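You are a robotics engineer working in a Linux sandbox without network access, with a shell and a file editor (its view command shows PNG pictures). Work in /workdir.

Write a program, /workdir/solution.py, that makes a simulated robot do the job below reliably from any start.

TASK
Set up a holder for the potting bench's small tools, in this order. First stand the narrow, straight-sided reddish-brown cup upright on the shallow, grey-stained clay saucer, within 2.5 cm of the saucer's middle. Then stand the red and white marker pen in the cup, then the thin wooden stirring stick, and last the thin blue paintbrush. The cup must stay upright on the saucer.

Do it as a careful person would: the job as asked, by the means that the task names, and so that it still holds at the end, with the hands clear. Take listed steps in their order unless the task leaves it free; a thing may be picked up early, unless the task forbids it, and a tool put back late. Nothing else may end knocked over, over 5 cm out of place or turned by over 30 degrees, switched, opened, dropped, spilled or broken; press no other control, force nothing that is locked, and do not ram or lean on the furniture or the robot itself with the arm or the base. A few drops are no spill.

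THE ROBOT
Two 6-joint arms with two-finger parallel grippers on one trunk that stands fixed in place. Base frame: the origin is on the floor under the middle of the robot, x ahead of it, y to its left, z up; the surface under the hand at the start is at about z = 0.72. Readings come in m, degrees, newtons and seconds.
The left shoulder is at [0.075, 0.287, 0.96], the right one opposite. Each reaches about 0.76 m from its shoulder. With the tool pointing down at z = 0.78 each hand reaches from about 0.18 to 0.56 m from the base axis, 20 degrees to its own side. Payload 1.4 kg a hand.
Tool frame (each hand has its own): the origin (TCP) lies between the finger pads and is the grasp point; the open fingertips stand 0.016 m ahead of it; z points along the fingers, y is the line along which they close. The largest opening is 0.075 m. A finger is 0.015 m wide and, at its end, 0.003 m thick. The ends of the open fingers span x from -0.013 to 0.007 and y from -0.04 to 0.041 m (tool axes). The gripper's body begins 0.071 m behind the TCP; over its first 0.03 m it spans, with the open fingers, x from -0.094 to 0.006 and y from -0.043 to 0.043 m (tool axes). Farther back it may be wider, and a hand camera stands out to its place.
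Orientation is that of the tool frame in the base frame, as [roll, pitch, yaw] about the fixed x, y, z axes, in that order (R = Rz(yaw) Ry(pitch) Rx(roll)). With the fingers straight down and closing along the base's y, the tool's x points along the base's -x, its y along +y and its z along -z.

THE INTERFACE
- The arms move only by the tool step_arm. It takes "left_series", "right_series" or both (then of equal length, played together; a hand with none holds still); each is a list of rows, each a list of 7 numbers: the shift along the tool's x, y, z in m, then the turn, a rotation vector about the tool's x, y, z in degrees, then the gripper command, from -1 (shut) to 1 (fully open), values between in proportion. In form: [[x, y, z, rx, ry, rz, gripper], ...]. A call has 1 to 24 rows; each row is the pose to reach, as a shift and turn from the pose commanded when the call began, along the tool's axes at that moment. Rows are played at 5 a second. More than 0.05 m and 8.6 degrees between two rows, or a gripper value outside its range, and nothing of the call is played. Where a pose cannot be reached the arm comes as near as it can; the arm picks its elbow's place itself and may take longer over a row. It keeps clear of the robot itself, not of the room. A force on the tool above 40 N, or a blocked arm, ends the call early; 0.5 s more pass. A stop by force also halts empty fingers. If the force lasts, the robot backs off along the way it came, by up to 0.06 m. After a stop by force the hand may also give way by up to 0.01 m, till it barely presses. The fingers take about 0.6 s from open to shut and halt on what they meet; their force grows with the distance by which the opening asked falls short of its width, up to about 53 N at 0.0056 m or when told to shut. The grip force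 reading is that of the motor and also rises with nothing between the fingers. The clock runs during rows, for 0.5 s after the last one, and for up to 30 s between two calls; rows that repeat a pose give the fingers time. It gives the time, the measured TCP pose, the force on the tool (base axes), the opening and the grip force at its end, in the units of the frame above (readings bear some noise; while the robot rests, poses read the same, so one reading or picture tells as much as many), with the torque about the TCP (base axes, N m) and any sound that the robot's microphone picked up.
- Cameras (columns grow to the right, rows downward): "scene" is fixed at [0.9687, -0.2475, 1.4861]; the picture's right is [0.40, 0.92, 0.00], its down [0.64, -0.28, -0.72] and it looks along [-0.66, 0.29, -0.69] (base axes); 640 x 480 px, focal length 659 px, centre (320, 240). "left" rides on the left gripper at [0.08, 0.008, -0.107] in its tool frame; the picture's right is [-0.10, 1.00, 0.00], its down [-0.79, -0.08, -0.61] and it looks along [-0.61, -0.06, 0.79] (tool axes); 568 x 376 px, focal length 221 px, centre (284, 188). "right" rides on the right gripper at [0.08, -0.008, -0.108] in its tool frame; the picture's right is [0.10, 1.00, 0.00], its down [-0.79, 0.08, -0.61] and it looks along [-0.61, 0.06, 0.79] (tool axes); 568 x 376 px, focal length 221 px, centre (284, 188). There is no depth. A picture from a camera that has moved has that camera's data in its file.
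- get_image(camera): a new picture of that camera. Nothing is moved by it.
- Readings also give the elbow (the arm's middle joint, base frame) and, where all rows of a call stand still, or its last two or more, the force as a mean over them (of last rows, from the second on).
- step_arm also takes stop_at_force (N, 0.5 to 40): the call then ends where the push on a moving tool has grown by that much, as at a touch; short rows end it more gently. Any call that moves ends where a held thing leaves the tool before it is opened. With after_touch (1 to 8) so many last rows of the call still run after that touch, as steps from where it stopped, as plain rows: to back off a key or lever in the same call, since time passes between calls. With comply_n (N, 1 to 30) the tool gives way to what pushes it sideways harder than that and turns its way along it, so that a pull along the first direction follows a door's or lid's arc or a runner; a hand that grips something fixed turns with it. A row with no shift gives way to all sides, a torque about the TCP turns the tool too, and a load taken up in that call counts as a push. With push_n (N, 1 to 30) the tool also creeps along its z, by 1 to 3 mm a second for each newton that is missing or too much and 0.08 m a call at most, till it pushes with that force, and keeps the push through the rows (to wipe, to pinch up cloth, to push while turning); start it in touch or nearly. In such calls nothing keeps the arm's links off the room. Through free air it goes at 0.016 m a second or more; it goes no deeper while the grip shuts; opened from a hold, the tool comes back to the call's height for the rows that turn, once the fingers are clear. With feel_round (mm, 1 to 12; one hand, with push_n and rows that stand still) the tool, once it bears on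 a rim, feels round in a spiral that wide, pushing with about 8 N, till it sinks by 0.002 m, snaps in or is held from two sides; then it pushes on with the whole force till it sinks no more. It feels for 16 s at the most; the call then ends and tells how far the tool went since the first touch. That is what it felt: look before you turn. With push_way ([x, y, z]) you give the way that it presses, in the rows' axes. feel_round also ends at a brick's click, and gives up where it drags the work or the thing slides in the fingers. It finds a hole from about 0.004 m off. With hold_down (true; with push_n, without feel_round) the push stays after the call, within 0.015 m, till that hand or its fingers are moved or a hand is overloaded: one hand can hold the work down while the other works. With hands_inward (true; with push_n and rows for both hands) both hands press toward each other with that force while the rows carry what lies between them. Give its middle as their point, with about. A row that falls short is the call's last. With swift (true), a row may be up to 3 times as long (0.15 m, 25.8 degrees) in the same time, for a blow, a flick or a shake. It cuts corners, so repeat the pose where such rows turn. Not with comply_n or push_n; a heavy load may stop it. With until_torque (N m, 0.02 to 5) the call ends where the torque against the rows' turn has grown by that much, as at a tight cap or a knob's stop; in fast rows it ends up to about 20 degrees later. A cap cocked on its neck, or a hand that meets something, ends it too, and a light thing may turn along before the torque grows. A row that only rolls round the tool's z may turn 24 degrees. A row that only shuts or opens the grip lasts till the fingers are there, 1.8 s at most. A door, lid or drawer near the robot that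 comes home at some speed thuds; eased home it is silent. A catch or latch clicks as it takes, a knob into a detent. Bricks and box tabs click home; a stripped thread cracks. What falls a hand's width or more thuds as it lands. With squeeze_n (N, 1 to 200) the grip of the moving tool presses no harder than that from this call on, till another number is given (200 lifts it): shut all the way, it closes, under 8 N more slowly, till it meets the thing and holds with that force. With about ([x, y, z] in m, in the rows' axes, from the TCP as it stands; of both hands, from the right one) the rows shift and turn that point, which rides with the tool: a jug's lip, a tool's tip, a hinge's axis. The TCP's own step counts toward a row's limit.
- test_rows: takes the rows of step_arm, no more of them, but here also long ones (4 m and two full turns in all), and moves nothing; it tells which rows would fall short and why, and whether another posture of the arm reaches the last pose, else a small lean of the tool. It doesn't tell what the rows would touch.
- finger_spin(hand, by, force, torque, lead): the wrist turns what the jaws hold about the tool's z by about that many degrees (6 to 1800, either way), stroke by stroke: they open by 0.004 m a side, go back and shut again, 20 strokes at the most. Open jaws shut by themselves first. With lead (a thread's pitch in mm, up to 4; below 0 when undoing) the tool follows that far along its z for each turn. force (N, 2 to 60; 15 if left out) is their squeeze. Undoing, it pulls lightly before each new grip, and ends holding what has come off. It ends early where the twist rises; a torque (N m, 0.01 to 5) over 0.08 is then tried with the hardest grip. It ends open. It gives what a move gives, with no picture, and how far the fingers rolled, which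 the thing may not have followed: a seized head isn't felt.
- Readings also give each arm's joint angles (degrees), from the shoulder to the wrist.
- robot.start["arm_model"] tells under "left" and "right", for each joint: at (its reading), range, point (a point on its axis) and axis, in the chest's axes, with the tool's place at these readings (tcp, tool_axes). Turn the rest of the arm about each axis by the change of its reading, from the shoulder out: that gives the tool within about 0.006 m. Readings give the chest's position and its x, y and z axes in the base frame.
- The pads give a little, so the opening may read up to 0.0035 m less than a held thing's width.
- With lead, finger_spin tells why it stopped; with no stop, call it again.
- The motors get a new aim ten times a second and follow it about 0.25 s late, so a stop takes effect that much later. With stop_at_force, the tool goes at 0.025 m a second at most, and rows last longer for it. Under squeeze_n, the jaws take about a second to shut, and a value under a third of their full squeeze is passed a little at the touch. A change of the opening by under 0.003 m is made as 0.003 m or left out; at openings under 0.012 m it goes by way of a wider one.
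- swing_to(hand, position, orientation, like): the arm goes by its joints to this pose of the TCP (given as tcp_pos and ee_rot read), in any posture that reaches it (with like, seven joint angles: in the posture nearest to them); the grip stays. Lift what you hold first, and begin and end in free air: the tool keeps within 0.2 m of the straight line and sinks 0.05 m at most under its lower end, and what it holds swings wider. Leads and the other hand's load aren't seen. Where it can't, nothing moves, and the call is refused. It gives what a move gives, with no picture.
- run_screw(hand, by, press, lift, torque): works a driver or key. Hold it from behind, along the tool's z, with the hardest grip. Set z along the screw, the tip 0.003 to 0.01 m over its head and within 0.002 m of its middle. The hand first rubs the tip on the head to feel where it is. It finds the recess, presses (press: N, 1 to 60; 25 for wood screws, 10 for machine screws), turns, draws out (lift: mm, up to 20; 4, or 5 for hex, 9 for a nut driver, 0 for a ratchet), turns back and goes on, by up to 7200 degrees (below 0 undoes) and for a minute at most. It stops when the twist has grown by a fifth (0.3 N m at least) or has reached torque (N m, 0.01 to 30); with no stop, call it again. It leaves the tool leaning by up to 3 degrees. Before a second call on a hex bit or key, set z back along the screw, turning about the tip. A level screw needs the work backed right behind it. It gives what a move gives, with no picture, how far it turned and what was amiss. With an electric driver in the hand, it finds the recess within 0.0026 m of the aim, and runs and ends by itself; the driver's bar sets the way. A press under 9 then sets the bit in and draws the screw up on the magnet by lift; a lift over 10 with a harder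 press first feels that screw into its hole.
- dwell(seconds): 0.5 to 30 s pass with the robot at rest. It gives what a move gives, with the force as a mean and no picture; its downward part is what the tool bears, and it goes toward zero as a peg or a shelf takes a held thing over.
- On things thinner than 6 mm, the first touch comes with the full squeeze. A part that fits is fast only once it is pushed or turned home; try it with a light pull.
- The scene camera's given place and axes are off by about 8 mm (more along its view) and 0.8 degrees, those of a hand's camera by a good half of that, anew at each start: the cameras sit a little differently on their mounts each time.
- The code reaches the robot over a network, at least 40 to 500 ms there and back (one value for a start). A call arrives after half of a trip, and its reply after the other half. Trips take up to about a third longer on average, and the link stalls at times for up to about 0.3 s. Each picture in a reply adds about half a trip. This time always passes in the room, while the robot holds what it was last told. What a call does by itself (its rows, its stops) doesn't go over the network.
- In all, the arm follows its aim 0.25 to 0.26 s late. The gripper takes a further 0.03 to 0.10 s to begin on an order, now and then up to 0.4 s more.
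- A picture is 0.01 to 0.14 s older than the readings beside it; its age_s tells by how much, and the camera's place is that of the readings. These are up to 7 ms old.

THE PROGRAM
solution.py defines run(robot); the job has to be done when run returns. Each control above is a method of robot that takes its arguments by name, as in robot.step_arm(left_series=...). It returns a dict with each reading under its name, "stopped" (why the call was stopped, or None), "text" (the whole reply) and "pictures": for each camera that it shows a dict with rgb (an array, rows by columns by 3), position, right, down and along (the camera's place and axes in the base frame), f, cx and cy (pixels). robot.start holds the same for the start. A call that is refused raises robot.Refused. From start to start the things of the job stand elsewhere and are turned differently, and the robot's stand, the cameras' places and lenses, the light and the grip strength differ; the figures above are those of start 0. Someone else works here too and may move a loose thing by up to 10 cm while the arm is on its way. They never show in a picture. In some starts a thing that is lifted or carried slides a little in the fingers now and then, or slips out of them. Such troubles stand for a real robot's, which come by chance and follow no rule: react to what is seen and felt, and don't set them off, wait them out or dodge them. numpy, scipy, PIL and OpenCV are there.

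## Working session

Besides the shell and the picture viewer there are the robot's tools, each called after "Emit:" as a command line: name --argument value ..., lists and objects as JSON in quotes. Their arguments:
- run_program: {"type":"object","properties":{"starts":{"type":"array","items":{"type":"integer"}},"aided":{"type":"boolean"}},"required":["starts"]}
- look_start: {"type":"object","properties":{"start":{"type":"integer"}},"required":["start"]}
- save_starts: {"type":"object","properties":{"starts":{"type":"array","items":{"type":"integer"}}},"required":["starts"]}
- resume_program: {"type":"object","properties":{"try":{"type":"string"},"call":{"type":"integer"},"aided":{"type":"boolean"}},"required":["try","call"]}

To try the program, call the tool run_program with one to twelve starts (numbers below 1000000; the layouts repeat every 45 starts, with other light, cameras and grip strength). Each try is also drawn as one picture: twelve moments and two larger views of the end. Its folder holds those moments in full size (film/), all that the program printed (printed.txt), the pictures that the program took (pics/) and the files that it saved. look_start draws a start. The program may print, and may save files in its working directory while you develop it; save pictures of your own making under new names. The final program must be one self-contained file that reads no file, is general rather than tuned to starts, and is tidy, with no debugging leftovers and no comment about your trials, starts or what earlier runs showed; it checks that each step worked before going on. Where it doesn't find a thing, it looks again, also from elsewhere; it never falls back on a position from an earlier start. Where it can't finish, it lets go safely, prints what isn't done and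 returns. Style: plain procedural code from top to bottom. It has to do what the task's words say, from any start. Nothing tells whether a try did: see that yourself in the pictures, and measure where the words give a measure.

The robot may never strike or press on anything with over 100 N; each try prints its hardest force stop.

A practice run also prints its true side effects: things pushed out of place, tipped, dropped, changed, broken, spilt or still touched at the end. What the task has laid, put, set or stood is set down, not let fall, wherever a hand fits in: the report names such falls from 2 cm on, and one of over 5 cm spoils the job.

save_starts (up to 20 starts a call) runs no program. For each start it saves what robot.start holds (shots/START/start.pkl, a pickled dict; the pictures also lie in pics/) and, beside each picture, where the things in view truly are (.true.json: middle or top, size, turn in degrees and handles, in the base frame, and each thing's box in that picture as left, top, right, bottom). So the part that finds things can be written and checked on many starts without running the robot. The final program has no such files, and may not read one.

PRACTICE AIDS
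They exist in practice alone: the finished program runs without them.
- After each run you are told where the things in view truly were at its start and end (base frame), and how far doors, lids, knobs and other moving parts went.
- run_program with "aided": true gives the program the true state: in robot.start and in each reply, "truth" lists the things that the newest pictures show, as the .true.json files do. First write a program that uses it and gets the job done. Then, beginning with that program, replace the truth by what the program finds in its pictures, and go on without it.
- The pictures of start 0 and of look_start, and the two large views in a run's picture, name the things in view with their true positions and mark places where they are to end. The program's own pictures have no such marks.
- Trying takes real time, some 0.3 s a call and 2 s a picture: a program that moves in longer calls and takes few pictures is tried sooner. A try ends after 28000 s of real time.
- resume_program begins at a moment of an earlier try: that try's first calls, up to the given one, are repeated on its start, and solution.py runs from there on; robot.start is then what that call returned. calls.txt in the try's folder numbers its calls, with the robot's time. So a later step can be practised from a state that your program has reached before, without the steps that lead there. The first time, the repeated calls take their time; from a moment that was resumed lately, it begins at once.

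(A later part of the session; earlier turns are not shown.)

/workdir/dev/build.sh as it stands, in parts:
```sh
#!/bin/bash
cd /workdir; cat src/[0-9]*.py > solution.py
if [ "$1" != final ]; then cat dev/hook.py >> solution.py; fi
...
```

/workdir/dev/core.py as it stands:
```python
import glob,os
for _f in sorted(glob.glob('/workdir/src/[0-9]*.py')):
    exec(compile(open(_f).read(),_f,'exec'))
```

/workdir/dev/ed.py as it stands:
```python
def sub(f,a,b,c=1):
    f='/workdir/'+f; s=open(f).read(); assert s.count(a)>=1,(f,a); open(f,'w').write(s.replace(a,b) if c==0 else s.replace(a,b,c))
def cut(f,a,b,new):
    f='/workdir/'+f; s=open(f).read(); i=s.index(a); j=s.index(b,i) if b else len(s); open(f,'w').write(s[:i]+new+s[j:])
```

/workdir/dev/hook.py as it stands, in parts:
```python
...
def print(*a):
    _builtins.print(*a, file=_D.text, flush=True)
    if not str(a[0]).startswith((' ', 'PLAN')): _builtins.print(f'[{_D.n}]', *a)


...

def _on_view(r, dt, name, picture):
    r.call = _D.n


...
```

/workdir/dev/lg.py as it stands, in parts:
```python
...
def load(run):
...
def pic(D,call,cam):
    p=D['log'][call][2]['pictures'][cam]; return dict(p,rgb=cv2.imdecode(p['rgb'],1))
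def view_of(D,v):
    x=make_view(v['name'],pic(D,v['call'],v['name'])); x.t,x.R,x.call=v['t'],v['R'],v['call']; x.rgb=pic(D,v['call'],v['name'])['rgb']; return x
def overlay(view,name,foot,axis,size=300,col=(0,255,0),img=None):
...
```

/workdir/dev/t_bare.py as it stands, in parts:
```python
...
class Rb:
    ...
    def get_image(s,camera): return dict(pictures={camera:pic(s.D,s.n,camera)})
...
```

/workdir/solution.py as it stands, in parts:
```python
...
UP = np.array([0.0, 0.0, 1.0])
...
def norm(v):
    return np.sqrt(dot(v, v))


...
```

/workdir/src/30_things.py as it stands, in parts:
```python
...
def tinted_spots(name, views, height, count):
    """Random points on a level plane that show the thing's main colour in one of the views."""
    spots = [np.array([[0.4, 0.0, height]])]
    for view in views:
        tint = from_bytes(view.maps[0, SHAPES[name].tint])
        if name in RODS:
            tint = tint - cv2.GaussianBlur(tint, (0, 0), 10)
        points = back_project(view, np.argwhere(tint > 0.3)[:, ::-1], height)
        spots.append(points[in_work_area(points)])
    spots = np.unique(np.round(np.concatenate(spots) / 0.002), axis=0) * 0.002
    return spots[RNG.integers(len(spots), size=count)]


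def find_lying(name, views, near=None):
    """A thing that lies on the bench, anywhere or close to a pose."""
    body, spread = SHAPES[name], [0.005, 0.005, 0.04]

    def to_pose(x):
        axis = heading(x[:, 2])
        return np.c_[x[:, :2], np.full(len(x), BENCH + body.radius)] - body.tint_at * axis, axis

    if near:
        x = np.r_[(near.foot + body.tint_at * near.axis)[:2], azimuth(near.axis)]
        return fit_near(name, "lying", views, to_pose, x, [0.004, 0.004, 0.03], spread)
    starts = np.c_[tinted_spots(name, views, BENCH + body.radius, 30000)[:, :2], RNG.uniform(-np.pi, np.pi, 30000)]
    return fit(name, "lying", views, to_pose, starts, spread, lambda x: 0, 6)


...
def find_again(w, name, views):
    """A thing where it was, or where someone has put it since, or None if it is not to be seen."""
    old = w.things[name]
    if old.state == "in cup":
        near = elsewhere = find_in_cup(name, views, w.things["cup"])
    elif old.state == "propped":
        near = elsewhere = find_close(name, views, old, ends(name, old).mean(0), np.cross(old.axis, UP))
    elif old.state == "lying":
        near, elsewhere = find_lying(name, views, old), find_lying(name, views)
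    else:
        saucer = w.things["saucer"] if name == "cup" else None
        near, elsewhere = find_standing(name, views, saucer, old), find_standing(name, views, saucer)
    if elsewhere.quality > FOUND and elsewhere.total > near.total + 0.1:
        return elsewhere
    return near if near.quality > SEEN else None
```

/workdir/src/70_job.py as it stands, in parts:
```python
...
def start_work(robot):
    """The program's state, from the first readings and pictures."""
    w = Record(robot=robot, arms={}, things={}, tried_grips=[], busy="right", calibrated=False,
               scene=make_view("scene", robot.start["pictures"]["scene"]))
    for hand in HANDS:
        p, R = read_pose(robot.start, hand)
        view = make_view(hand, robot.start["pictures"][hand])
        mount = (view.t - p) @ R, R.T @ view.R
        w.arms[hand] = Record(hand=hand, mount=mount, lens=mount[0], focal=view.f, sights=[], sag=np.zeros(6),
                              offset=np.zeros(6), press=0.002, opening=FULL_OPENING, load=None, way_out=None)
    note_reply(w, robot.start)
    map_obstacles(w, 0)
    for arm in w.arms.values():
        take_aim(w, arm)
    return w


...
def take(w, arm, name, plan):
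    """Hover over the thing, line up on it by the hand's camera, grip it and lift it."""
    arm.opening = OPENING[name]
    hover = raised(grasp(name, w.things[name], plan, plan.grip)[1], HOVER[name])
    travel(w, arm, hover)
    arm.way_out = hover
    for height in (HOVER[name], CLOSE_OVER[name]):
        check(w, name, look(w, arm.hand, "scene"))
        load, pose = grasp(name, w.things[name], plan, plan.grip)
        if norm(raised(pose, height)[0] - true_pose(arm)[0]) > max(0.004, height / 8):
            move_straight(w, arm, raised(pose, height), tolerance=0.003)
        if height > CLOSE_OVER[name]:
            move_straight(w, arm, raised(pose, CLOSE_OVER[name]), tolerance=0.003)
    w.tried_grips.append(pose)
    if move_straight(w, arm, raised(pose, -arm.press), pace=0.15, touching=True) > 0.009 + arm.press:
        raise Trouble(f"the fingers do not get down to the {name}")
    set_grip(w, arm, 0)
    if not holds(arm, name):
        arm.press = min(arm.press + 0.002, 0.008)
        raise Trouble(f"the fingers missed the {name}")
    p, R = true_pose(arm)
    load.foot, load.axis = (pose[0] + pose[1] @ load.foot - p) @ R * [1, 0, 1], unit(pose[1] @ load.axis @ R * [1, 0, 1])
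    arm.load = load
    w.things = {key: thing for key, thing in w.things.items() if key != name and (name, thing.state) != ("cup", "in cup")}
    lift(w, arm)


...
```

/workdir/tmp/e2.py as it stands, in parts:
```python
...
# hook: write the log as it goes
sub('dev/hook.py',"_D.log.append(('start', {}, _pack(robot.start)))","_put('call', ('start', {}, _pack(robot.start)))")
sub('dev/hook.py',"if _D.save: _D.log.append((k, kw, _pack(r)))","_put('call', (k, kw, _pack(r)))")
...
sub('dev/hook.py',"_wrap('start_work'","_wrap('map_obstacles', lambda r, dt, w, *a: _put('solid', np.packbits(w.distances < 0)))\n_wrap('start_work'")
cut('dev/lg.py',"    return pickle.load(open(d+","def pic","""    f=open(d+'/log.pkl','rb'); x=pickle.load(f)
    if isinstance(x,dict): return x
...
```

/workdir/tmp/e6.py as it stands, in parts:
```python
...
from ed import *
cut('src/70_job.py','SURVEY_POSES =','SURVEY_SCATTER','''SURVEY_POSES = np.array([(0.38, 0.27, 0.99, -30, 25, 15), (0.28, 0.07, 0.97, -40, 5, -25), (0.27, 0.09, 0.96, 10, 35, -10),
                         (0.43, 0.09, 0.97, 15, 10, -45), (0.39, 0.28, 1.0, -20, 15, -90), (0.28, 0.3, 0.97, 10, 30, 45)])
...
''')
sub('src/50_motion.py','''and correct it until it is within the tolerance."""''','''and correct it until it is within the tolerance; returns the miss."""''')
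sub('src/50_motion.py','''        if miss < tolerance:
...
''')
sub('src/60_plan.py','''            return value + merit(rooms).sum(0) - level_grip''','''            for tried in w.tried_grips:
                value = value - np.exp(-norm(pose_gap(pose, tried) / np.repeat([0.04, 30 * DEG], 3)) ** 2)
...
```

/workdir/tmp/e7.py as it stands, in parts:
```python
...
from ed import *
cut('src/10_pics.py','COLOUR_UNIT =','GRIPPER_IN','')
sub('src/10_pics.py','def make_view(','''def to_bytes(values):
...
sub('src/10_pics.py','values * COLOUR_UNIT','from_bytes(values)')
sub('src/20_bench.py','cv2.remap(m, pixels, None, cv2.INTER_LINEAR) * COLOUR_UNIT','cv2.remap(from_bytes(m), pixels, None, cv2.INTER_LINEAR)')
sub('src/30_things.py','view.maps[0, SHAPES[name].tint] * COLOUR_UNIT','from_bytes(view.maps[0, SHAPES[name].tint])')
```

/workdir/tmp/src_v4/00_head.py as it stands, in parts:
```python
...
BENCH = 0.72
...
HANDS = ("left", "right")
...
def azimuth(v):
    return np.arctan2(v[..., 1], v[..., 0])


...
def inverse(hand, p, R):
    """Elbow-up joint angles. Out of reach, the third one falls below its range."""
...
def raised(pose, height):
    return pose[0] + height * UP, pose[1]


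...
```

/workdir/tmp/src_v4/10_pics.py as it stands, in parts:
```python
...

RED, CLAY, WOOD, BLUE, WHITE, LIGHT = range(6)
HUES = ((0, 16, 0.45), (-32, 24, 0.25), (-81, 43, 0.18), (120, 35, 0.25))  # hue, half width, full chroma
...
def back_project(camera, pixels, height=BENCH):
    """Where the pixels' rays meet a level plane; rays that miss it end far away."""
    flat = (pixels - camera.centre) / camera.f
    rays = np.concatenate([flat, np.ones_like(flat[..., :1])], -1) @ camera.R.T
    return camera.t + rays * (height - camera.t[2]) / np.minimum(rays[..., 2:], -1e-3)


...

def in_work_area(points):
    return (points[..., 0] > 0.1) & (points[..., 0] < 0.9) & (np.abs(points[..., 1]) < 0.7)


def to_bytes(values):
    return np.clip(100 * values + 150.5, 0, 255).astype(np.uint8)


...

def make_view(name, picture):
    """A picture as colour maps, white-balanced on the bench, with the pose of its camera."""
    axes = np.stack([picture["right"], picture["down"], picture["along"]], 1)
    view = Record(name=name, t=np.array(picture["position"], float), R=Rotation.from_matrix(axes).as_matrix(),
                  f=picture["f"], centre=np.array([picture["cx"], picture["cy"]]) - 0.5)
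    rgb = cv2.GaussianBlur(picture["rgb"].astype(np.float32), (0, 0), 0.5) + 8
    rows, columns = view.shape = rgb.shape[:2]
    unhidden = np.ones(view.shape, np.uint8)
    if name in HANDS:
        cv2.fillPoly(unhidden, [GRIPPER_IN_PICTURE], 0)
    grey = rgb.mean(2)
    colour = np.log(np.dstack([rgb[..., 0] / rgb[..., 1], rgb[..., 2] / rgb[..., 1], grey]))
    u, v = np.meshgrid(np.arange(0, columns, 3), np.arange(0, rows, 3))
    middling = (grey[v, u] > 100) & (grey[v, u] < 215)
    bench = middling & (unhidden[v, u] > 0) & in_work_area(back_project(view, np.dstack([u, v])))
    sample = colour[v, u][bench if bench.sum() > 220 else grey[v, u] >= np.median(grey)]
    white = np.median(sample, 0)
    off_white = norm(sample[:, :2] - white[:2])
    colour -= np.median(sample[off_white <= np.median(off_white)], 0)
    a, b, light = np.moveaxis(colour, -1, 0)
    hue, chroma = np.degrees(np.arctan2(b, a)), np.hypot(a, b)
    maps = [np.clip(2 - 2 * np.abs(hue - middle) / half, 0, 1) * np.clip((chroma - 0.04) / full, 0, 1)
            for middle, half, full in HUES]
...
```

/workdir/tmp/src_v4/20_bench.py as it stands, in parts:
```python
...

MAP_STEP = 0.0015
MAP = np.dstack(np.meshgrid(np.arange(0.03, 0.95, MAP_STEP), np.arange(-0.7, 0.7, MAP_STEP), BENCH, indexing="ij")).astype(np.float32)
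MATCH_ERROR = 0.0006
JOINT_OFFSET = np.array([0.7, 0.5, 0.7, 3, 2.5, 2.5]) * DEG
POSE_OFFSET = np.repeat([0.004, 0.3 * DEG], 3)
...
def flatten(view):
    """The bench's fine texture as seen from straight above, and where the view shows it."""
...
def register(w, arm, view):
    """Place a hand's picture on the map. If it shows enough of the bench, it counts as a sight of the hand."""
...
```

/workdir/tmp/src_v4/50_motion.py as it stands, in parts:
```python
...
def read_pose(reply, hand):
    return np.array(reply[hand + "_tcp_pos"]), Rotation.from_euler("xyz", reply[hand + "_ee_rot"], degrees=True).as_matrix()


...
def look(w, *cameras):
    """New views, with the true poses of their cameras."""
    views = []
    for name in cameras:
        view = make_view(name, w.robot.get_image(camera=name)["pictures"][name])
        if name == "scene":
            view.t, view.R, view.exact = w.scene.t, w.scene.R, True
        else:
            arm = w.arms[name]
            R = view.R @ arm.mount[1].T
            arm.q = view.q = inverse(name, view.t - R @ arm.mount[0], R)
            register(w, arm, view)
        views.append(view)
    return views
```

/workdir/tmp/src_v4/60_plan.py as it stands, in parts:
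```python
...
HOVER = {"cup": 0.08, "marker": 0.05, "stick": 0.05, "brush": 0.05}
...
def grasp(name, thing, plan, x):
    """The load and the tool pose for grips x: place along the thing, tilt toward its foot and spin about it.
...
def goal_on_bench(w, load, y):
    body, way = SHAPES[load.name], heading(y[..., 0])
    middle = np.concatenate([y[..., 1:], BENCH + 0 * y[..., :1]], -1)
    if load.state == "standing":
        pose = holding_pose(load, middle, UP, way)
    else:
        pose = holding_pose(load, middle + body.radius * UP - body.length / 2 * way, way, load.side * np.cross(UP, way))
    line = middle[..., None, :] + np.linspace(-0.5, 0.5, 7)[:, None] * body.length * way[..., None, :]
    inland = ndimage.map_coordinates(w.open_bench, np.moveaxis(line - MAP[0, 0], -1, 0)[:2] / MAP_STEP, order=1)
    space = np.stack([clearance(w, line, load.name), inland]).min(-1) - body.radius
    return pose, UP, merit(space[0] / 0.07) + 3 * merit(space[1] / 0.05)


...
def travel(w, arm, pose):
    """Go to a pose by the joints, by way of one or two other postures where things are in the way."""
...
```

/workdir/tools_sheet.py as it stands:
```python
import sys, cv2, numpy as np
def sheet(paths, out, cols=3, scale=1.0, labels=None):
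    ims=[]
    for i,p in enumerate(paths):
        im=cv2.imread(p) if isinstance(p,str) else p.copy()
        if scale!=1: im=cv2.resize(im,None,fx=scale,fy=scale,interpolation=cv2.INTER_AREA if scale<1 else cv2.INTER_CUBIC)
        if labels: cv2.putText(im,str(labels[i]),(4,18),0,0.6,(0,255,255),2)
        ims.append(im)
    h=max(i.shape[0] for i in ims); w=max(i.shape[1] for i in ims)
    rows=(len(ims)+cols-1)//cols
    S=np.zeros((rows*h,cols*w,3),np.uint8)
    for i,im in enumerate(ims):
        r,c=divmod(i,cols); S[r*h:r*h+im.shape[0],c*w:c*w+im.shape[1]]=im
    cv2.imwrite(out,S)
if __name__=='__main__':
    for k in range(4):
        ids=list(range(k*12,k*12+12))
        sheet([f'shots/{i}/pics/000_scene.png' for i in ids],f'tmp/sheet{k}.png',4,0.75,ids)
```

View /workdir/tmp/b.png

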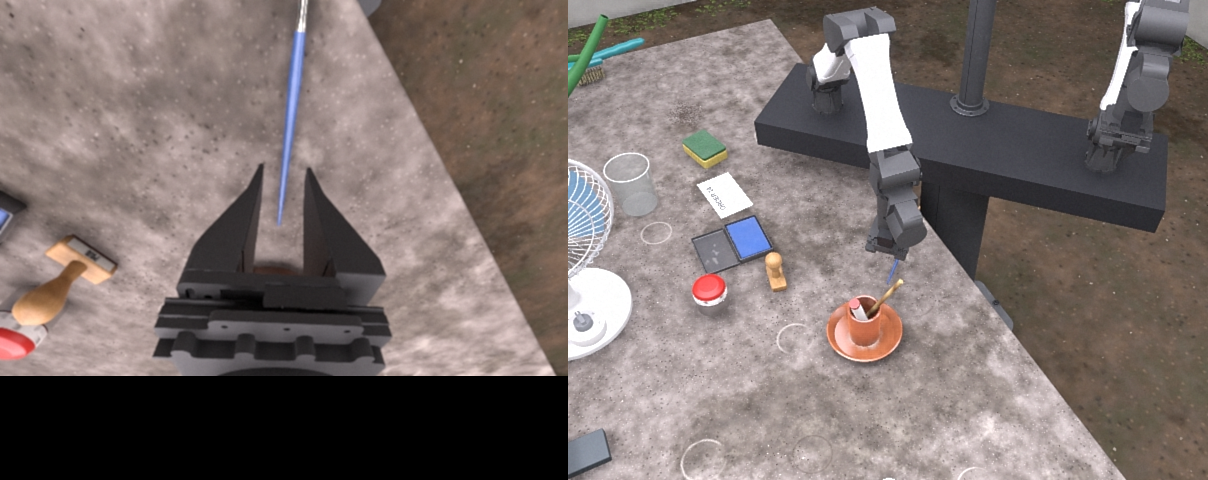

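View /workdir/tmp/a.png

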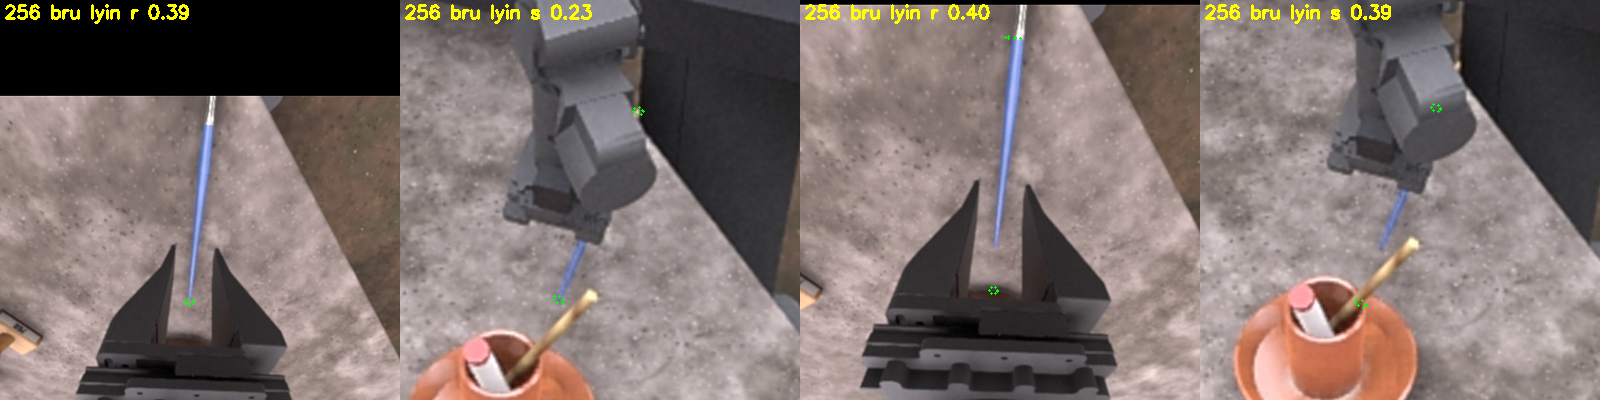

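View /workdir/tmp/c.png

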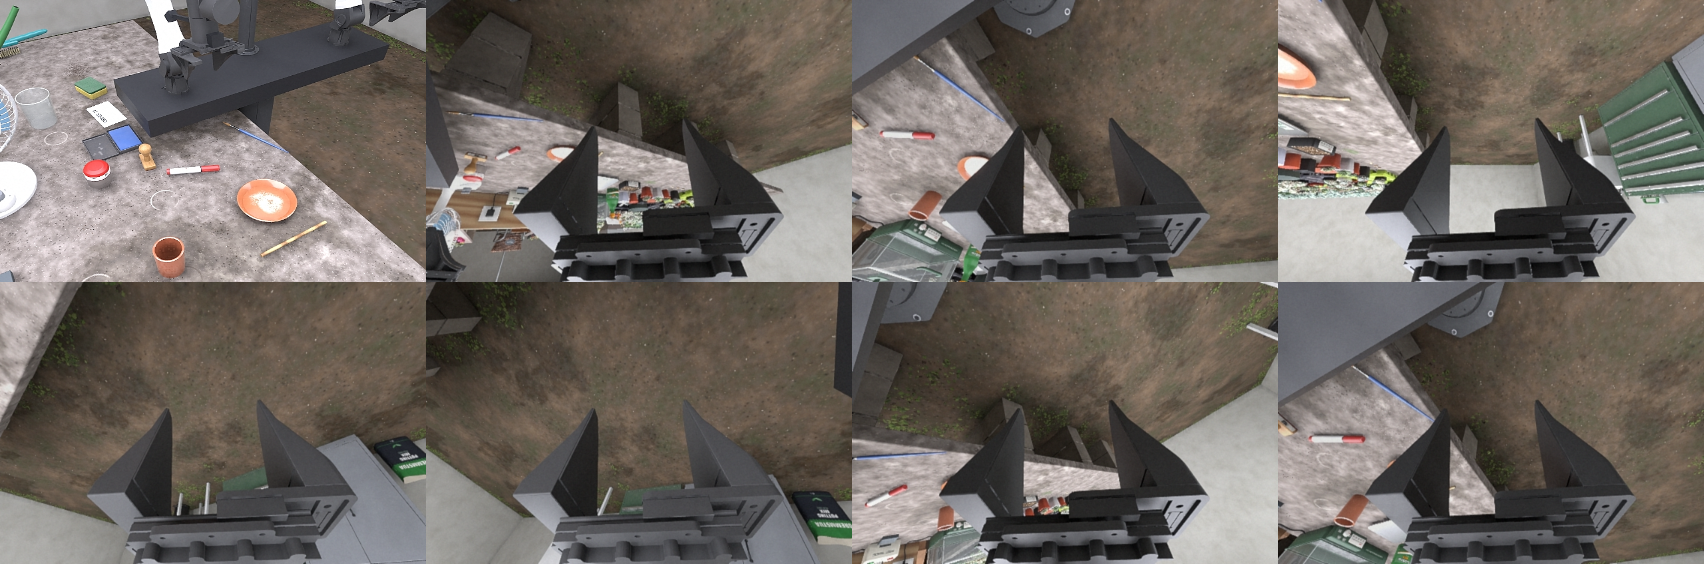

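```bash
cd /workdir; python3 - <<'E'
import sys; sys.path.insert(0,'dev')
from ed import *
# white balance on the mapped bench
sub('src/10_pics.py','''def make_view(name, picture):
    """A picture as colour maps, white-balanced on the bench, with the pose of its camera."""''','''def on_map(values, points, order=0):
    return ndimage.map_coordinates(values, np.moveaxis(points - MAP[0, 0], -1, 0)[:2] / MAP_STEP, order=order)


def make_view(name, picture, likely_bench):
    """A picture as colour maps, white-balanced on those cells of the map, with the pose of its camera."""''')
sub('src/10_pics.py','''in_work_area(back_project(view, np.dstack([u, v])))''','''on_map(likely_bench, back_project(view, np.dstack([u, v])))''')
sub('src/20_bench.py','''MAP_STEP = 0.0015
MAP = np.dstack(np.meshgrid(np.arange(0.03, 0.95, MAP_STEP), np.arange(-0.7, 0.7, MAP_STEP), BENCH, indexing="ij")).astype(np.float32)
''','')
sub('src/10_pics.py','''RED, CLAY, WOOD''','''MAP_STEP = 0.0015
MAP = np.dstack(np.meshgrid(np.arange(0.03, 0.95, MAP_STEP), np.arange(-0.7, 0.7, MAP_STEP), BENCH, indexing="ij")).astype(np.float32)
WORK_AREA = (MAP[..., 0] > 0.1) & (MAP[..., 0] < 0.9)
RED, CLAY, WOOD''')
cut('src/10_pics.py','def in_work_area','def to_bytes','')
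sub('src/30_things.py','points[in_work_area(points)]','points[on_map(WORK_AREA, points)]')
sub('src/60_plan.py','ndimage.map_coordinates(w.open_bench, np.moveaxis(line - MAP[0, 0], -1, 0)[:2] / MAP_STEP, order=1)','on_map(w.open_bench, line, 1)')
sub('src/50_motion.py','''        view = make_view(name, w.robot.get_image(camera=name)["pictures"][name])
''','''        picture = w.robot.get_image(camera=name)["pictures"][name]
        view = make_view(name, picture, WORK_AREA if name == "scene" else WORK_AREA & w.map.seen)
''')
sub('src/70_job.py','make_view("scene", robot.start["pictures"]["scene"])','make_view("scene", robot.start["pictures"]["scene"], WORK_AREA)')
sub('src/70_job.py','make_view(hand, robot.start["pictures"][hand])','make_view(hand, robot.start["pictures"][hand], WORK_AREA)')
sub('dev/hook.py','def _on_view(r, dt, name, picture):','def _on_view(r, dt, name, picture, *a):')
sub('dev/lg.py',"x=make_view(v['name'],pic(D,v['call'],v['name']))","x=make_view(v['name'],pic(D,v['call'],v['name']),WORK_AREA)")
E
grep -n in_work_area src/*.py
cat > dev/t_wb.py <<'E'
import sys; sys.path.insert(0,'/workdir/dev')
from lg import *
for run in sys.argv[1:]:
    D=load(run); S=D['log'][0][2]
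    calls=[(n,kw['camera']) for n,(k,kw,r) in enumerate(D['log']) if k=='get_image']
    scene=make_view('scene',pic(D,calls[0][0],'scene'),WORK_AREA)
    w=Record(map=flatten(scene)); 
    for mode in (WORK_AREA,WORK_AREA&w.map.seen):
        s=''
        arms={}
        for hand in HANDS:
            p,R=read_pose(S,hand); v=make_view(hand,pic(D,0,hand),WORK_AREA); m=((v.t-p)@R,R.T@v.R)
            arms[hand]=Record(hand=hand,mount=m,lens=m[0],sights=[])
        for n,cam in calls[1:13]:
            if cam=='scene': continue
            v=make_view(cam,pic(D,n,cam),mode); a=arms[cam]; R=v.R@a.mount[1].T; v.q=inverse(cam,v.t-R@a.mount[0],R)
            register(w,a,v); s+=f" {cam[0]}{len(getattr(v,'points',[])) if v.exact else '-'}"
        print(run,s,flush=True)
E
(python3 dev/t_wb.py 011_start172 011_start158 011_start162 011_start166 010_start100 010_start102 010_start103> tmp/c0.txt &  python3 dev/t_wb.py 011_start168 011_start169 010_start107 010_start109 010_start110 010_start93 010_start97 > tmp/c1.txt; wait); cat tmp/c0.txt tmp/c1.txt
```

```text
011_start172  l- l- l- l- l- l- r197 r216 r449 r469 r445 r347
011_start172  l251 l378 l142 l- l- l182 r197 r216 r448 r470 r444 r347
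011_start158  l834 l635 l532 l357 l226 l503 r545 r332 r717 r520 r459 r533
011_start158  l840 l633 l538 l357 l227 l504 r547 r348 r717 r520 r459 r534
011_start162  l929 l755 l510 l546 l- l597 r508 r368 r636 r494 r240 r440
011_start162  l930 l754 l513 l547 l248 l598 r511 r364 r635 r493 r239 r440
011_start166  l567 l448 l445 l275 l191 l361 r482 r342 r556 r466 r249 r385
011_start166  l563 l448 l444 l277 l191 l340 r482 r344 r557 r467 r249 r385
010_start100  l1289 l727 l826 l522 l- l618 r700 r376 r951 r549 r558 r531
010_start100  l1287 l727 l833 l521 l343 l607 r710 r375 r962 r550 r556 r532
010_start102  l716 l688 l533 l384 l161 l443 r686 r496 r782 r841 r547 r592
010_start102  l715 l700 l528 l384 l144 l416 r686 r496 r781 r841 r543 r559
010_start103  l997 l777 l604 l527 l369 l591 r427 r280 r672 r515 r323 r371
010_start103  l1000 l778 l612 l524 l367 l607 r455 r281 r664 r517 r324 r357
011_start168  l796 l499 l722 l395 l198 l428 r712 r510 r715 r768 r540 r508
011_start168  l781 l499 l722 l395 l198 l431 r723 r509 r723 r772 r540 r511
011_start169  l749 l599 l492 l409 l312 l494 r474 r288 r609 r384 r254 r474
011_start169  l743 l599 l496 l407 l312 l495 r477 r288 r612 r384 r252 r475
010_start107  l796 l478 l710 l508 l450 l535 r935 r530 r780 r443 r283 r479
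010_start107  l788 l479 l790 l510 l447 l534 r938 r530 r782 r443 r291 r463
010_start109  l742 l427 l487 l307 l196 l351 r443 r354 r566 r485 r373 r407
010_start109  l741 l430 l487 l306 l196 l351 r447 r353 r565 r485 r373 r406
010_start110  l963 l695 l638 l500 l351 l599 r499 r267 r754 r409 r342 r458
010_start110  l963 l695 l635 l500 l350 l598 r511 r269 r753 r410 r340 r465
010_start93  l616 l544 l359 l250 l- l376 r352 r342 r438 r343 r127 r317
010_start93  l615 l545 l356 l253 l177 l375 r362 r343 r434 r343 r128 r310
010_start97  l755 l516 l559 l- l- l289 r615 r450 r617 r586 r568 r592
010_start97  l761 l516 l562 l- l- l298 r617 r452 r621 r576 r566 r591
```

```bash
cd /workdir; python3 - <<'E'
import sys; sys.path.insert(0,'dev')
from ed import *
sub('src/30_things.py','''def find_lying(name, views, near=None):
    """A thing that lies on the bench, anywhere or close to a pose."""''','''def find_lying(name, views, near=None, azimuths=(-np.pi, np.pi)):
    """A thing that lies on the bench, close to a pose or anywhere, pointing between those azimuths."""''')
sub('src/30_things.py','RNG.uniform(-np.pi, np.pi, 30000)]','RNG.uniform(*azimuths, 30000)]')
sub('src/30_things.py','''        near, elsewhere = find_lying(name, views, old), find_lying(name, views)
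''','''        same_way_round = azimuth(old.axis) + np.array([-np.pi, np.pi]) / 2
        near, elsewhere = find_lying(name, views, old), find_lying(name, views, azimuths=same_way_round)
''')
sub('src/70_job.py','''    hover = raised(grasp(name, w.things[name], plan, plan.grip)[1], HOVER[name])
    travel(w, arm, hover)
''','''    w.tried_grips.append(grasp(name, w.things[name], plan, plan.grip)[1])
    hover = raised(w.tried_grips[-1], HOVER[name])
    travel(w, arm, hover)
''')
sub('src/70_job.py','''    w.tried_grips.append(pose)
''','')
E
cat > tmp/s.py <<'E'
import sys; sys.path.insert(0,'/workdir/dev')
from lg import *
D=load('011_start168')
seen=set()
for f in D['fits']:
    if f['name']=='brush' and f['n'] in (256,286,317,348,383,697) and f['n'] not in seen:
        seen.add(f['n'])
        w=Record(things={'brush':Record(foot=f['foot'],axis=f['axis'],state='lying')})
        r=find_again(w,'brush',[view_of(D,v) for v in f['views']]); print(f['n'],(r.foot-f['foot'])*1000,r.quality,r.total)
E
python3 tmp/s.py; for r in 158 162 166 168 169 172; do echo == $r; grep -E "^PLAN|^Interr|^SCEN" runs/011_start$r/dev.txt | cut -c1-90 | uniq | head -14 | sed -E 's/ goal.*//' ; done | grep -v "brush has moved" | head -90
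```

```text
256 [0.28 0.06 0.  ] 0.38390000602453955 0.6202384713632019
286 [0.2  0.03 0.  ] 0.3991500102601946 0.6451481883510097
317 [-0.03  0.    0.  ] 0.392650008725375 0.6277986469673459
348 [ 0.03 -0.01  0.  ] 0.4045500094376505 0.6569983341248001
383 [ 0.   -0.02  0.  ] 0.39355000978037724 0.6187490946818828
697 [-0.01  0.05  0.  ] 0.40565000594630846 0.6374457998688464
== 158
PLAN cup to bench left side1 flipFalse v-1.15 s60 tilt31 spin-25
Interrupted: SCENARIO cup laid on its side True.
PLAN cup to saucer left side-1 flipFalse v-0.06 s60 tilt37 spin-0
PLAN marker to bench right side1 flipTrue v-0.61 s76 tilt-10 spin-1
SCENARIO margin 0.7420545444808044
Interrupted: SCENARIO marker propped.
PLAN marker to cup left side-1 flipTrue v0.03 s16 tilt-12 spin-0
PLAN stick to cup left side1 flipTrue v-0.79 s36 tilt-34 spin-6
PLAN brush to cup left side1 flipFalse v-0.65 s170 tilt16 spin0
PLAN brush to cup left side1 flipFalse v-1.30 s184 tilt23 spin-0
== 162
PLAN cup to bench right side-1 flipFalse v-0.39 s59 tilt44 spin-52
Interrupted: SCENARIO cup laid on its side True.
PLAN cup to saucer left side-1 flipFalse v-0.12 s57 tilt42 spin1
PLAN marker to cup right side1 flipFalse v0.03 s124 tilt3 spin-1
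PLAN stick to cup none
PLAN stick to bench left side-1 flipFalse v-0.42 s75 tilt23 spin2
PLAN stick to cup right side-1 flipTrue v-0.21 s56 tilt-12 spin-1
PLAN brush to bench left side-1 flipFalse v-0.26 s183 tilt22 spin2
SCENARIO margin 0.4780762106670173
Interrupted: SCENARIO brush propped.
PLAN brush to cup left side1 flipFalse v-0.91 s169 tilt20 spin1
== 166
PLAN cup to bench right side1 flipFalse v-0.63 s60 tilt37 spin-11
Interrupted: SCENARIO cup laid on its side True.
PLAN cup to saucer left side-1 flipFalse v-0.05 s60 tilt38 spin0
PLAN marker to bench right side1 flipFalse v-0.47 s106 tilt5 spin0
SCENARIO margin 0.7347352585916196
Interrupted: SCENARIO marker propped.
PLAN marker to cup right side1 flipFalse v-0.05 s109 tilt10 spin-7
PLAN stick to cup left side1 flipTrue v-0.63 s39 tilt-33 spin0
PLAN brush to cup none
PLAN brush to bench left side1 flipFalse v-0.19 s81 tilt-23 spin-0
PLAN brush to cup right side1 flipFalse v-1.02 s185 tilt29 spin0
== 168
PLAN cup to bench right side1 flipFalse v-1.68 s60 tilt35 spin18
Interrupted: SCENARIO cup laid on its side True.
PLAN cup to saucer left side-1 flipFalse v-0.26 s60 tilt38 spin-1
PLAN marker to bench right side1 flipTrue v-0.27 s60 tilt-21 spin-1
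SCENARIO margin 0.7420545444807833
Interrupted: SCENARIO marker propped.
PLAN marker to cup right side1 flipFalse v0.04 s100 tilt14 spin-3
PLAN stick to cup left side-1 flipFalse v-1.08 s154 tilt33 spin4
PLAN brush to cup none
PLAN brush to bench right side-1 flipFalse v-0.13 s81 tilt-7 spin0
PLAN brush to cup none
PLAN brush to bench right side-1 flipFalse v-0.13 s81 tilt-2 spin-1
== 169
PLAN cup to bench right side1 flipFalse v-1.04 s50 tilt33 spin24
Interrupted: SCENARIO cup laid on its side True.
PLAN cup to saucer right side1 flipFalse v-0.13 s60 tilt36 spin1
PLAN marker to cup left side-1 flipFalse v-0.14 s100 tilt31 spin-1
PLAN stick to bench left side1 flipTrue v-0.20 s37 tilt-23 spin0
SCENARIO margin 0.41598804527793865
Interrupted: SCENARIO stick propped.
PLAN stick to cup left side1 flipFalse v-0.43 s154 tilt17 spin-1
Interrupted: the left arm stopped: stopped in row 6 (left hand): the held thing left the t
PLAN stick to cup left side-1 flipTrue v-0.48 s15 tilt8 spin3
PLAN brush to cup left side1 flipFalse v-0.87 s140 tilt13 spin-3
== 172
Interrupted: the left camera cannot make out the bench.
PLAN cup to bench right side1 flipFalse v-1.24 s54 tilt34 spin-8
Interrupted: SCENARIO cup laid on its side True.
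PLAN cup to saucer right side1 flipFalse v-0.29 s60 tilt32 spin-1
PLAN marker to cup right side-1 flipTrue v0.05 s30 tilt-23 spin0
PLAN stick to bench right side1 flipFalse v-0.89 s106 tilt-15 spin-3
SCENARIO margin 0.4159880452779256
Interrupted: SCENARIO stick propped.
PLAN stick to cup left side1 flipFalse v-2.37 s128 tilt-6 spin-38
PLAN brush to cup none
PLAN brush to bench right side-1 flipFalse v-0.74 s125 tilt-30 spin0
PLAN brush to cup right side1 flipFalse v-1.12 s139 tilt14 spin4
```

View /workdir/runs/011_start172/film.png

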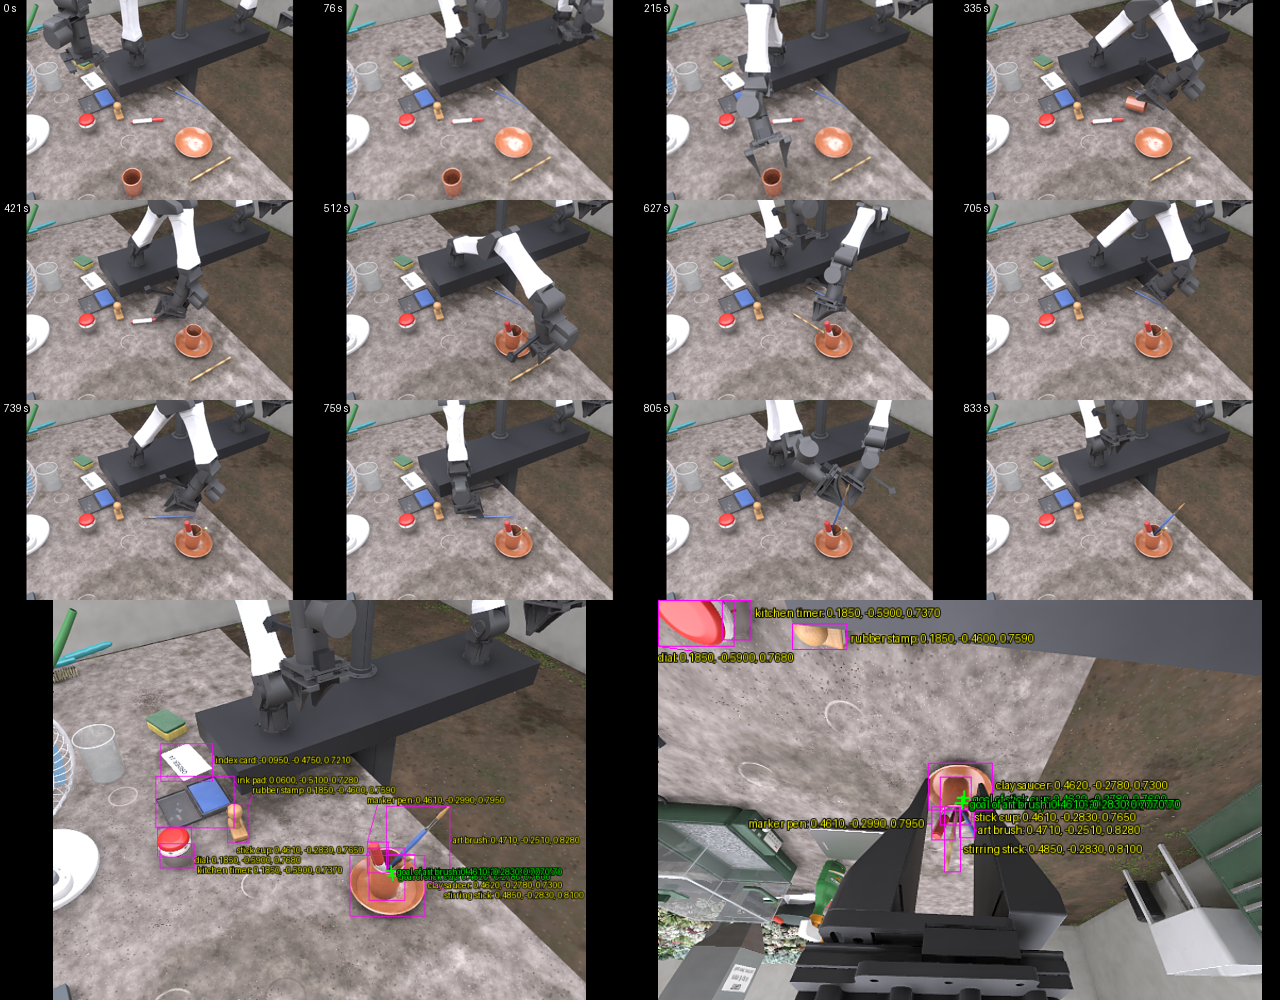

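```bash
cd /workdir; python3 - <<'E'
import sys,glob,re; sys.path.insert(0,'dev')
from ed import *
sub('src/30_things.py','''    """Random points on a level plane that show the thing's main colour in one of the views."""
    spots = [np.array([[0.4, 0.0, height]])]
''','''    """Random points on a level plane: those that show the thing's main colour in a view, and a thin scatter of others."""
    spots = [MAP[WORK_AREA][::5000] + (height - BENCH) * UP]
''')
for i,f in enumerate(sorted(glob.glob('src/[0-9]*.py'))):
    s=open(f).read().strip('\n')+'\n'
    open(f,'w').write(('\n\n' if i else '')+s)
E
dev/build.sh final; python3 -m pyflakes solution.py 2>&1 | head; python3 - <<'E'
import ast,re,collections
s=open('/workdir/solution.py').read()
t=ast.parse(s)
names=collections.Counter(re.findall(r'[A-Za-z_]\w*',s))
print('once:',[n.id for n in ast.walk(t) if isinstance(n,ast.Name) and isinstance(n.ctx,ast.Store) and names[n.id]==1],[n.name for n in ast.walk(t) if isinstance(n,ast.FunctionDef) and names[n.name]==1])
for f in [n for n in ast.walk(t) if isinstance(n,ast.FunctionDef)]:
    used={n.id for n in ast.walk(f) if isinstance(n,ast.Name) and isinstance(n.ctx,ast.Load)}
    un=[a.arg for a in f.args.args if a.arg not in used]+[n.id for n in ast.walk(f) if isinstance(n,ast.Name) and isinstance(n.ctx,ast.Store) and n.id not in used and n.id!='_']
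    if un: print(f.name,un)
attrs=collections.Counter(n.attr for n in ast.walk(t) if isinstance(n,ast.Attribute) and isinstance(n.ctx,ast.Load))
print('attrs never read:',{n.attr for n in ast.walk(t) if isinstance(n,ast.Attribute) and isinstance(n.ctx,ast.Store) and not attrs[n.attr]},{k.arg for n in ast.walk(t) if isinstance(n,ast.Call) and getattr(n.func,'id','')=='Record' for k in n.keywords if k.arg and not attrs[k.arg]})
L=[len(l) for l in s.split('\n')]; print(sum(l>120 for l in L),sum(l>130 for l in L),max(L))
print([i+1 for i,l in enumerate(s.split('\n')) if len(l)>128])
E
```

```text
1417 solution.py
python3.13: No module named pyflakes
once: [] ['run']
attrs never read: set() set()
33 1 134
[145, 735]
```

```bash
cd /workdir; sed -i 's|^MAP = np.dstack(np.meshgrid(np.arange(0.03, 0.95, MAP_STEP), np.arange(-0.7, 0.7, MAP_STEP), BENCH, indexing="ij")).astype(np.float32)|MAP = np.float32(np.dstack(np.meshgrid(np.arange(0.03, 0.95, MAP_STEP), np.arange(-0.7, 0.7, MAP_STEP), BENCH, indexing="ij")))|' src/10_pics.py; sed -n 735p solution.py; cat > dev/t_sum.py <<'E'
import sys; sys.path.insert(0,'/workdir/dev')
from lg import *
for d in sorted(sum((glob.glob(f'/workdir/runs/{r}*') for r in sys.argv[1:]),[])):
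    D=load(d); T={}; placed=None; worst=0; tilt=0; F=0; sa=None; sm=0; drops=[]; wid={}
    for n,(k,kw,r) in enumerate(D['log']):
        t=r.get('truth'); t=t.get('things') if isinstance(t,dict) else t
        old=dict(T)
        for x in t or []: T[x['name']]=x
        for h in HANDS:
            if h+'_wrist_force' in r and np.linalg.norm(r[h+'_wrist_force'])>F: F=np.linalg.norm(r[h+'_wrist_force']); Fn=n
        if k=='step_arm':
            h=[x for x in HANDS if x+'_series' in kw][0]; g=kw[h+'_series'][0][6]
            if wid.get(h)==-1 and g>-1:
                for nm in ('stick cup','marker pen','stirring stick','art brush'):
                    if nm in T and nm in old and norm(np.array(T[nm]['centre'])-old[nm]['centre'])>0.002: drops.append(f"{nm[-6:]}{1000*(old[nm]['centre'][2]-T[nm]['centre'][2]):.0f}")
            wid[h]=g
        if 'stick cup' in T and 'clay saucer' in T:
            c=np.array(T['stick cup']['centre']); s=np.array(T['clay saucer']['centre'])
            if placed is None and norm((c-s)[:2])<0.03 and c[2]<0.7655 and all(v>-1 for v in wid.values()): placed=c; off=norm((c-s)[:2])
            if placed is not None: worst=max(worst,norm(c-placed)); tilt=max(tilt,T['stick cup'].get('tilt',0))
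    print(d[-12:],f"off {off*1000:.0f} end {norm((c-s)[:2])*1000:.0f} nudged {worst*1000:.0f} tilt {tilt} Fmax {F:.0f}@{Fn}",drops,flush=True)
E
python3 dev/t_sum.py 010 011
```

```text
    links = [wrist - 0.04 * fifth_axis, fourth, (2 * fourth + elbow) / 3, (fourth + 2 * elbow) / 3, elbow, (elbow + shoulder) / 2]
010_start100 off 2 end 2 nudged 0 tilt 0 Fmax 9@172 ['er pen7', ' stick10', ' brush8']
010_start102 off 4 end 4 nudged 0 tilt 0 Fmax 9@53 ['er pen7', 'er pen0', ' stick9', ' brush3']
010_start103 off 2 end 2 nudged 0 tilt 0 Fmax 9@88 ['ck cup8', 'er pen2', ' stick13', ' brush12']
010_start107 off 3 end 3 nudged 1 tilt 0 Fmax 11@84 ['er pen3', ' stick24', ' brush2']
010_start109 off 1 end 1 nudged 1 tilt 0 Fmax 9@164 ['er pen0', ' stick7', ' brush8']
010_start110 off 7 end 7 nudged 0 tilt 0 Fmax 12@47 ['ck cup3', 'er pen1', ' stick12', ' brush21']
/010_start93 off 2 end 2 nudged 1 tilt 0 Fmax 10@171 ['er pen0', ' stick4', ' stick16', ' brush15']
/010_start97 off 2 end 2 nudged 0 tilt 0 Fmax 11@154 ['er pen4', ' stick0', ' brush12']
011_start158 off 2 end 2 nudged 1 tilt 0 Fmax 8@39 ['ck cup1', 'er pen11', 'er pen3', ' stick4', ' brush1']
011_start162 off 3 end 3 nudged 0 tilt 0 Fmax 11@122 ['ck cup0', 'er pen8', ' stick11', ' brush0']
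011_start166 off 1 end 1 nudged 0 tilt 0 Fmax 8@297 ['er pen8', 'er pen1', ' stick9', ' brush4']
011_start168 off 3 end 3 nudged 0 tilt 0 Fmax 14@38 ['ck cup1', 'er pen6', 'er pen2', 'er pen0', ' stick10', ' brush13']
011_start169 off 9 end 9 nudged 0 tilt 0 Fmax 9@271 ['ck cup1', 'ck cup3', 'er pen0', ' stick9', ' stick11', ' brush11']
011_start172 off 5 end 5 nudged 0 tilt 0 Fmax 10@275 ['ck cup2', 'ck cup2', 'er pen1', ' stick6', ' stick8', 'er pen0', ' brush12']
```

```bash
cd /workdir; cat > tmp/s.py <<'E'
import sys; sys.path.insert(0,'/workdir/dev')
from lg import *
NM={'marker pen':0.135,'stirring stick':0.181,'art brush':0.225}
for d in sorted(glob.glob('/workdir/runs/01[01]*')):
    D=load(d); T={}; wid={}; hist=[]; out=[]
    for n,(k,kw,r) in enumerate(D['log']):
        t=r.get('truth'); t=t.get('things') if isinstance(t,dict) else t
        old=dict(T)
        for x in t or []: T[x['name']]=dict(x,n=n)
        if k=='step_arm':
            h=[x for x in HANDS if x+'_series' in kw][0]; g=kw[h+'_series'][0][6]
            if wid.get(h)==-1 and g>-1:
                for nm,L in NM.items():
                    if nm in old and 'stick cup' in T and old[nm]['centre'][2]>0.78 and norm(np.array(T[nm]['centre'])-old[nm]['centre'])>0.002:
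                        def low(x):
                            tl=np.radians(x['tilt']); c=abs(np.sin(tl)) if nm=='art brush' else abs(np.cos(tl))
                            return 1000*(x['centre'][2]-c*L/2-0.73)
                        out.append(f"{nm[-5:]}@{n}(-{n-old[nm]['n']}) low {low(old[nm]):.0f}>{low(T[nm]):.0f} t{old[nm]['tilt']}>{T[nm]['tilt']}")
            wid[h]=g
    print(d[-8:],' | '.join(out),flush=True)
E
python3 tmp/s.py
```

```text
start100 r pen@101(-1) low 69>49 t87>75 | stick@137(-1) low -0>1 t4>29 | brush@195(-1) low -0>-2 t93>110
start102 r pen@103(-1) low 65>46 t83>73 | r pen@140(-1) low 46>45 t73>72 | stick@140(-1) low -0>0 t3>27 | brush@180(-1) low 1>-2 t87>86
start103 r pen@199(-1) low 56>44 t81>72 | stick@239(-1) low 7>0 t4>22 | brush@279(-1) low -0>-4 t82>66
start107 r pen@102(-1) low 59>35 t83>65 | stick@144(-1) low 16>-0 t171>154 | brush@231(-1) low -2>-3 t90>95
start109 r pen@101(-1) low 61>58 t85>82 | stick@179(-1) low 0>-0 t14>26 | brush@220(-1) low -1>-2 t93>111
start110 r pen@108(-1) low 61>50 t85>76 | stick@144(-1) low 2>-1 t5>27 | brush@182(-1) low 17>-2 t92>103
_start93 r pen@162(-1) low 63>66 t87>91 | stick@232(-1) low 9>0 t14>27 | brush@273(-1) low 2>-2 t86>64
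_start97 r pen@319(-1) low 63>57 t87>85 | stick@358(-1) low -1>-1 t4>8 | brush@408(-1) low -2>-3 t95>116
start158 r pen@205(-1) low 59>37 t83>66 | stick@245(-1) low 3>-1 t3>8 | brush@327(-1) low -1>-2 t89>89
start162 r pen@162(-1) low 63>42 t83>72 | stick@225(-1) low 8>-0 t179>165 | brush@314(-1) low -1>-2 t89>90
start166 r pen@206(-1) low 60>52 t84>78 | stick@242(-1) low -1>0 t8>28 | brush@302(-1) low 3>-1 t89>89
start168 r pen@205(-1) low 59>45 t83>73 | r pen@245(-1) low 44>45 t72>73 | stick@245(-1) low 2>-0 t7>25 | brush@780(-1) low 3>-6 t92>107
start169 r pen@159(-1) low 61>65 t85>92 | stick@297(-1) low 4>0 t16>28 | brush@335(-1) low -1>-2 t86>65
start172 r pen@212(-1) low 65>62 t92>93 | stick@298(-1) low -0>0 t13>28 | r pen@360(-1) low 61>64 t93>91 | brush@360(-1) low -1>2 t80>59
```

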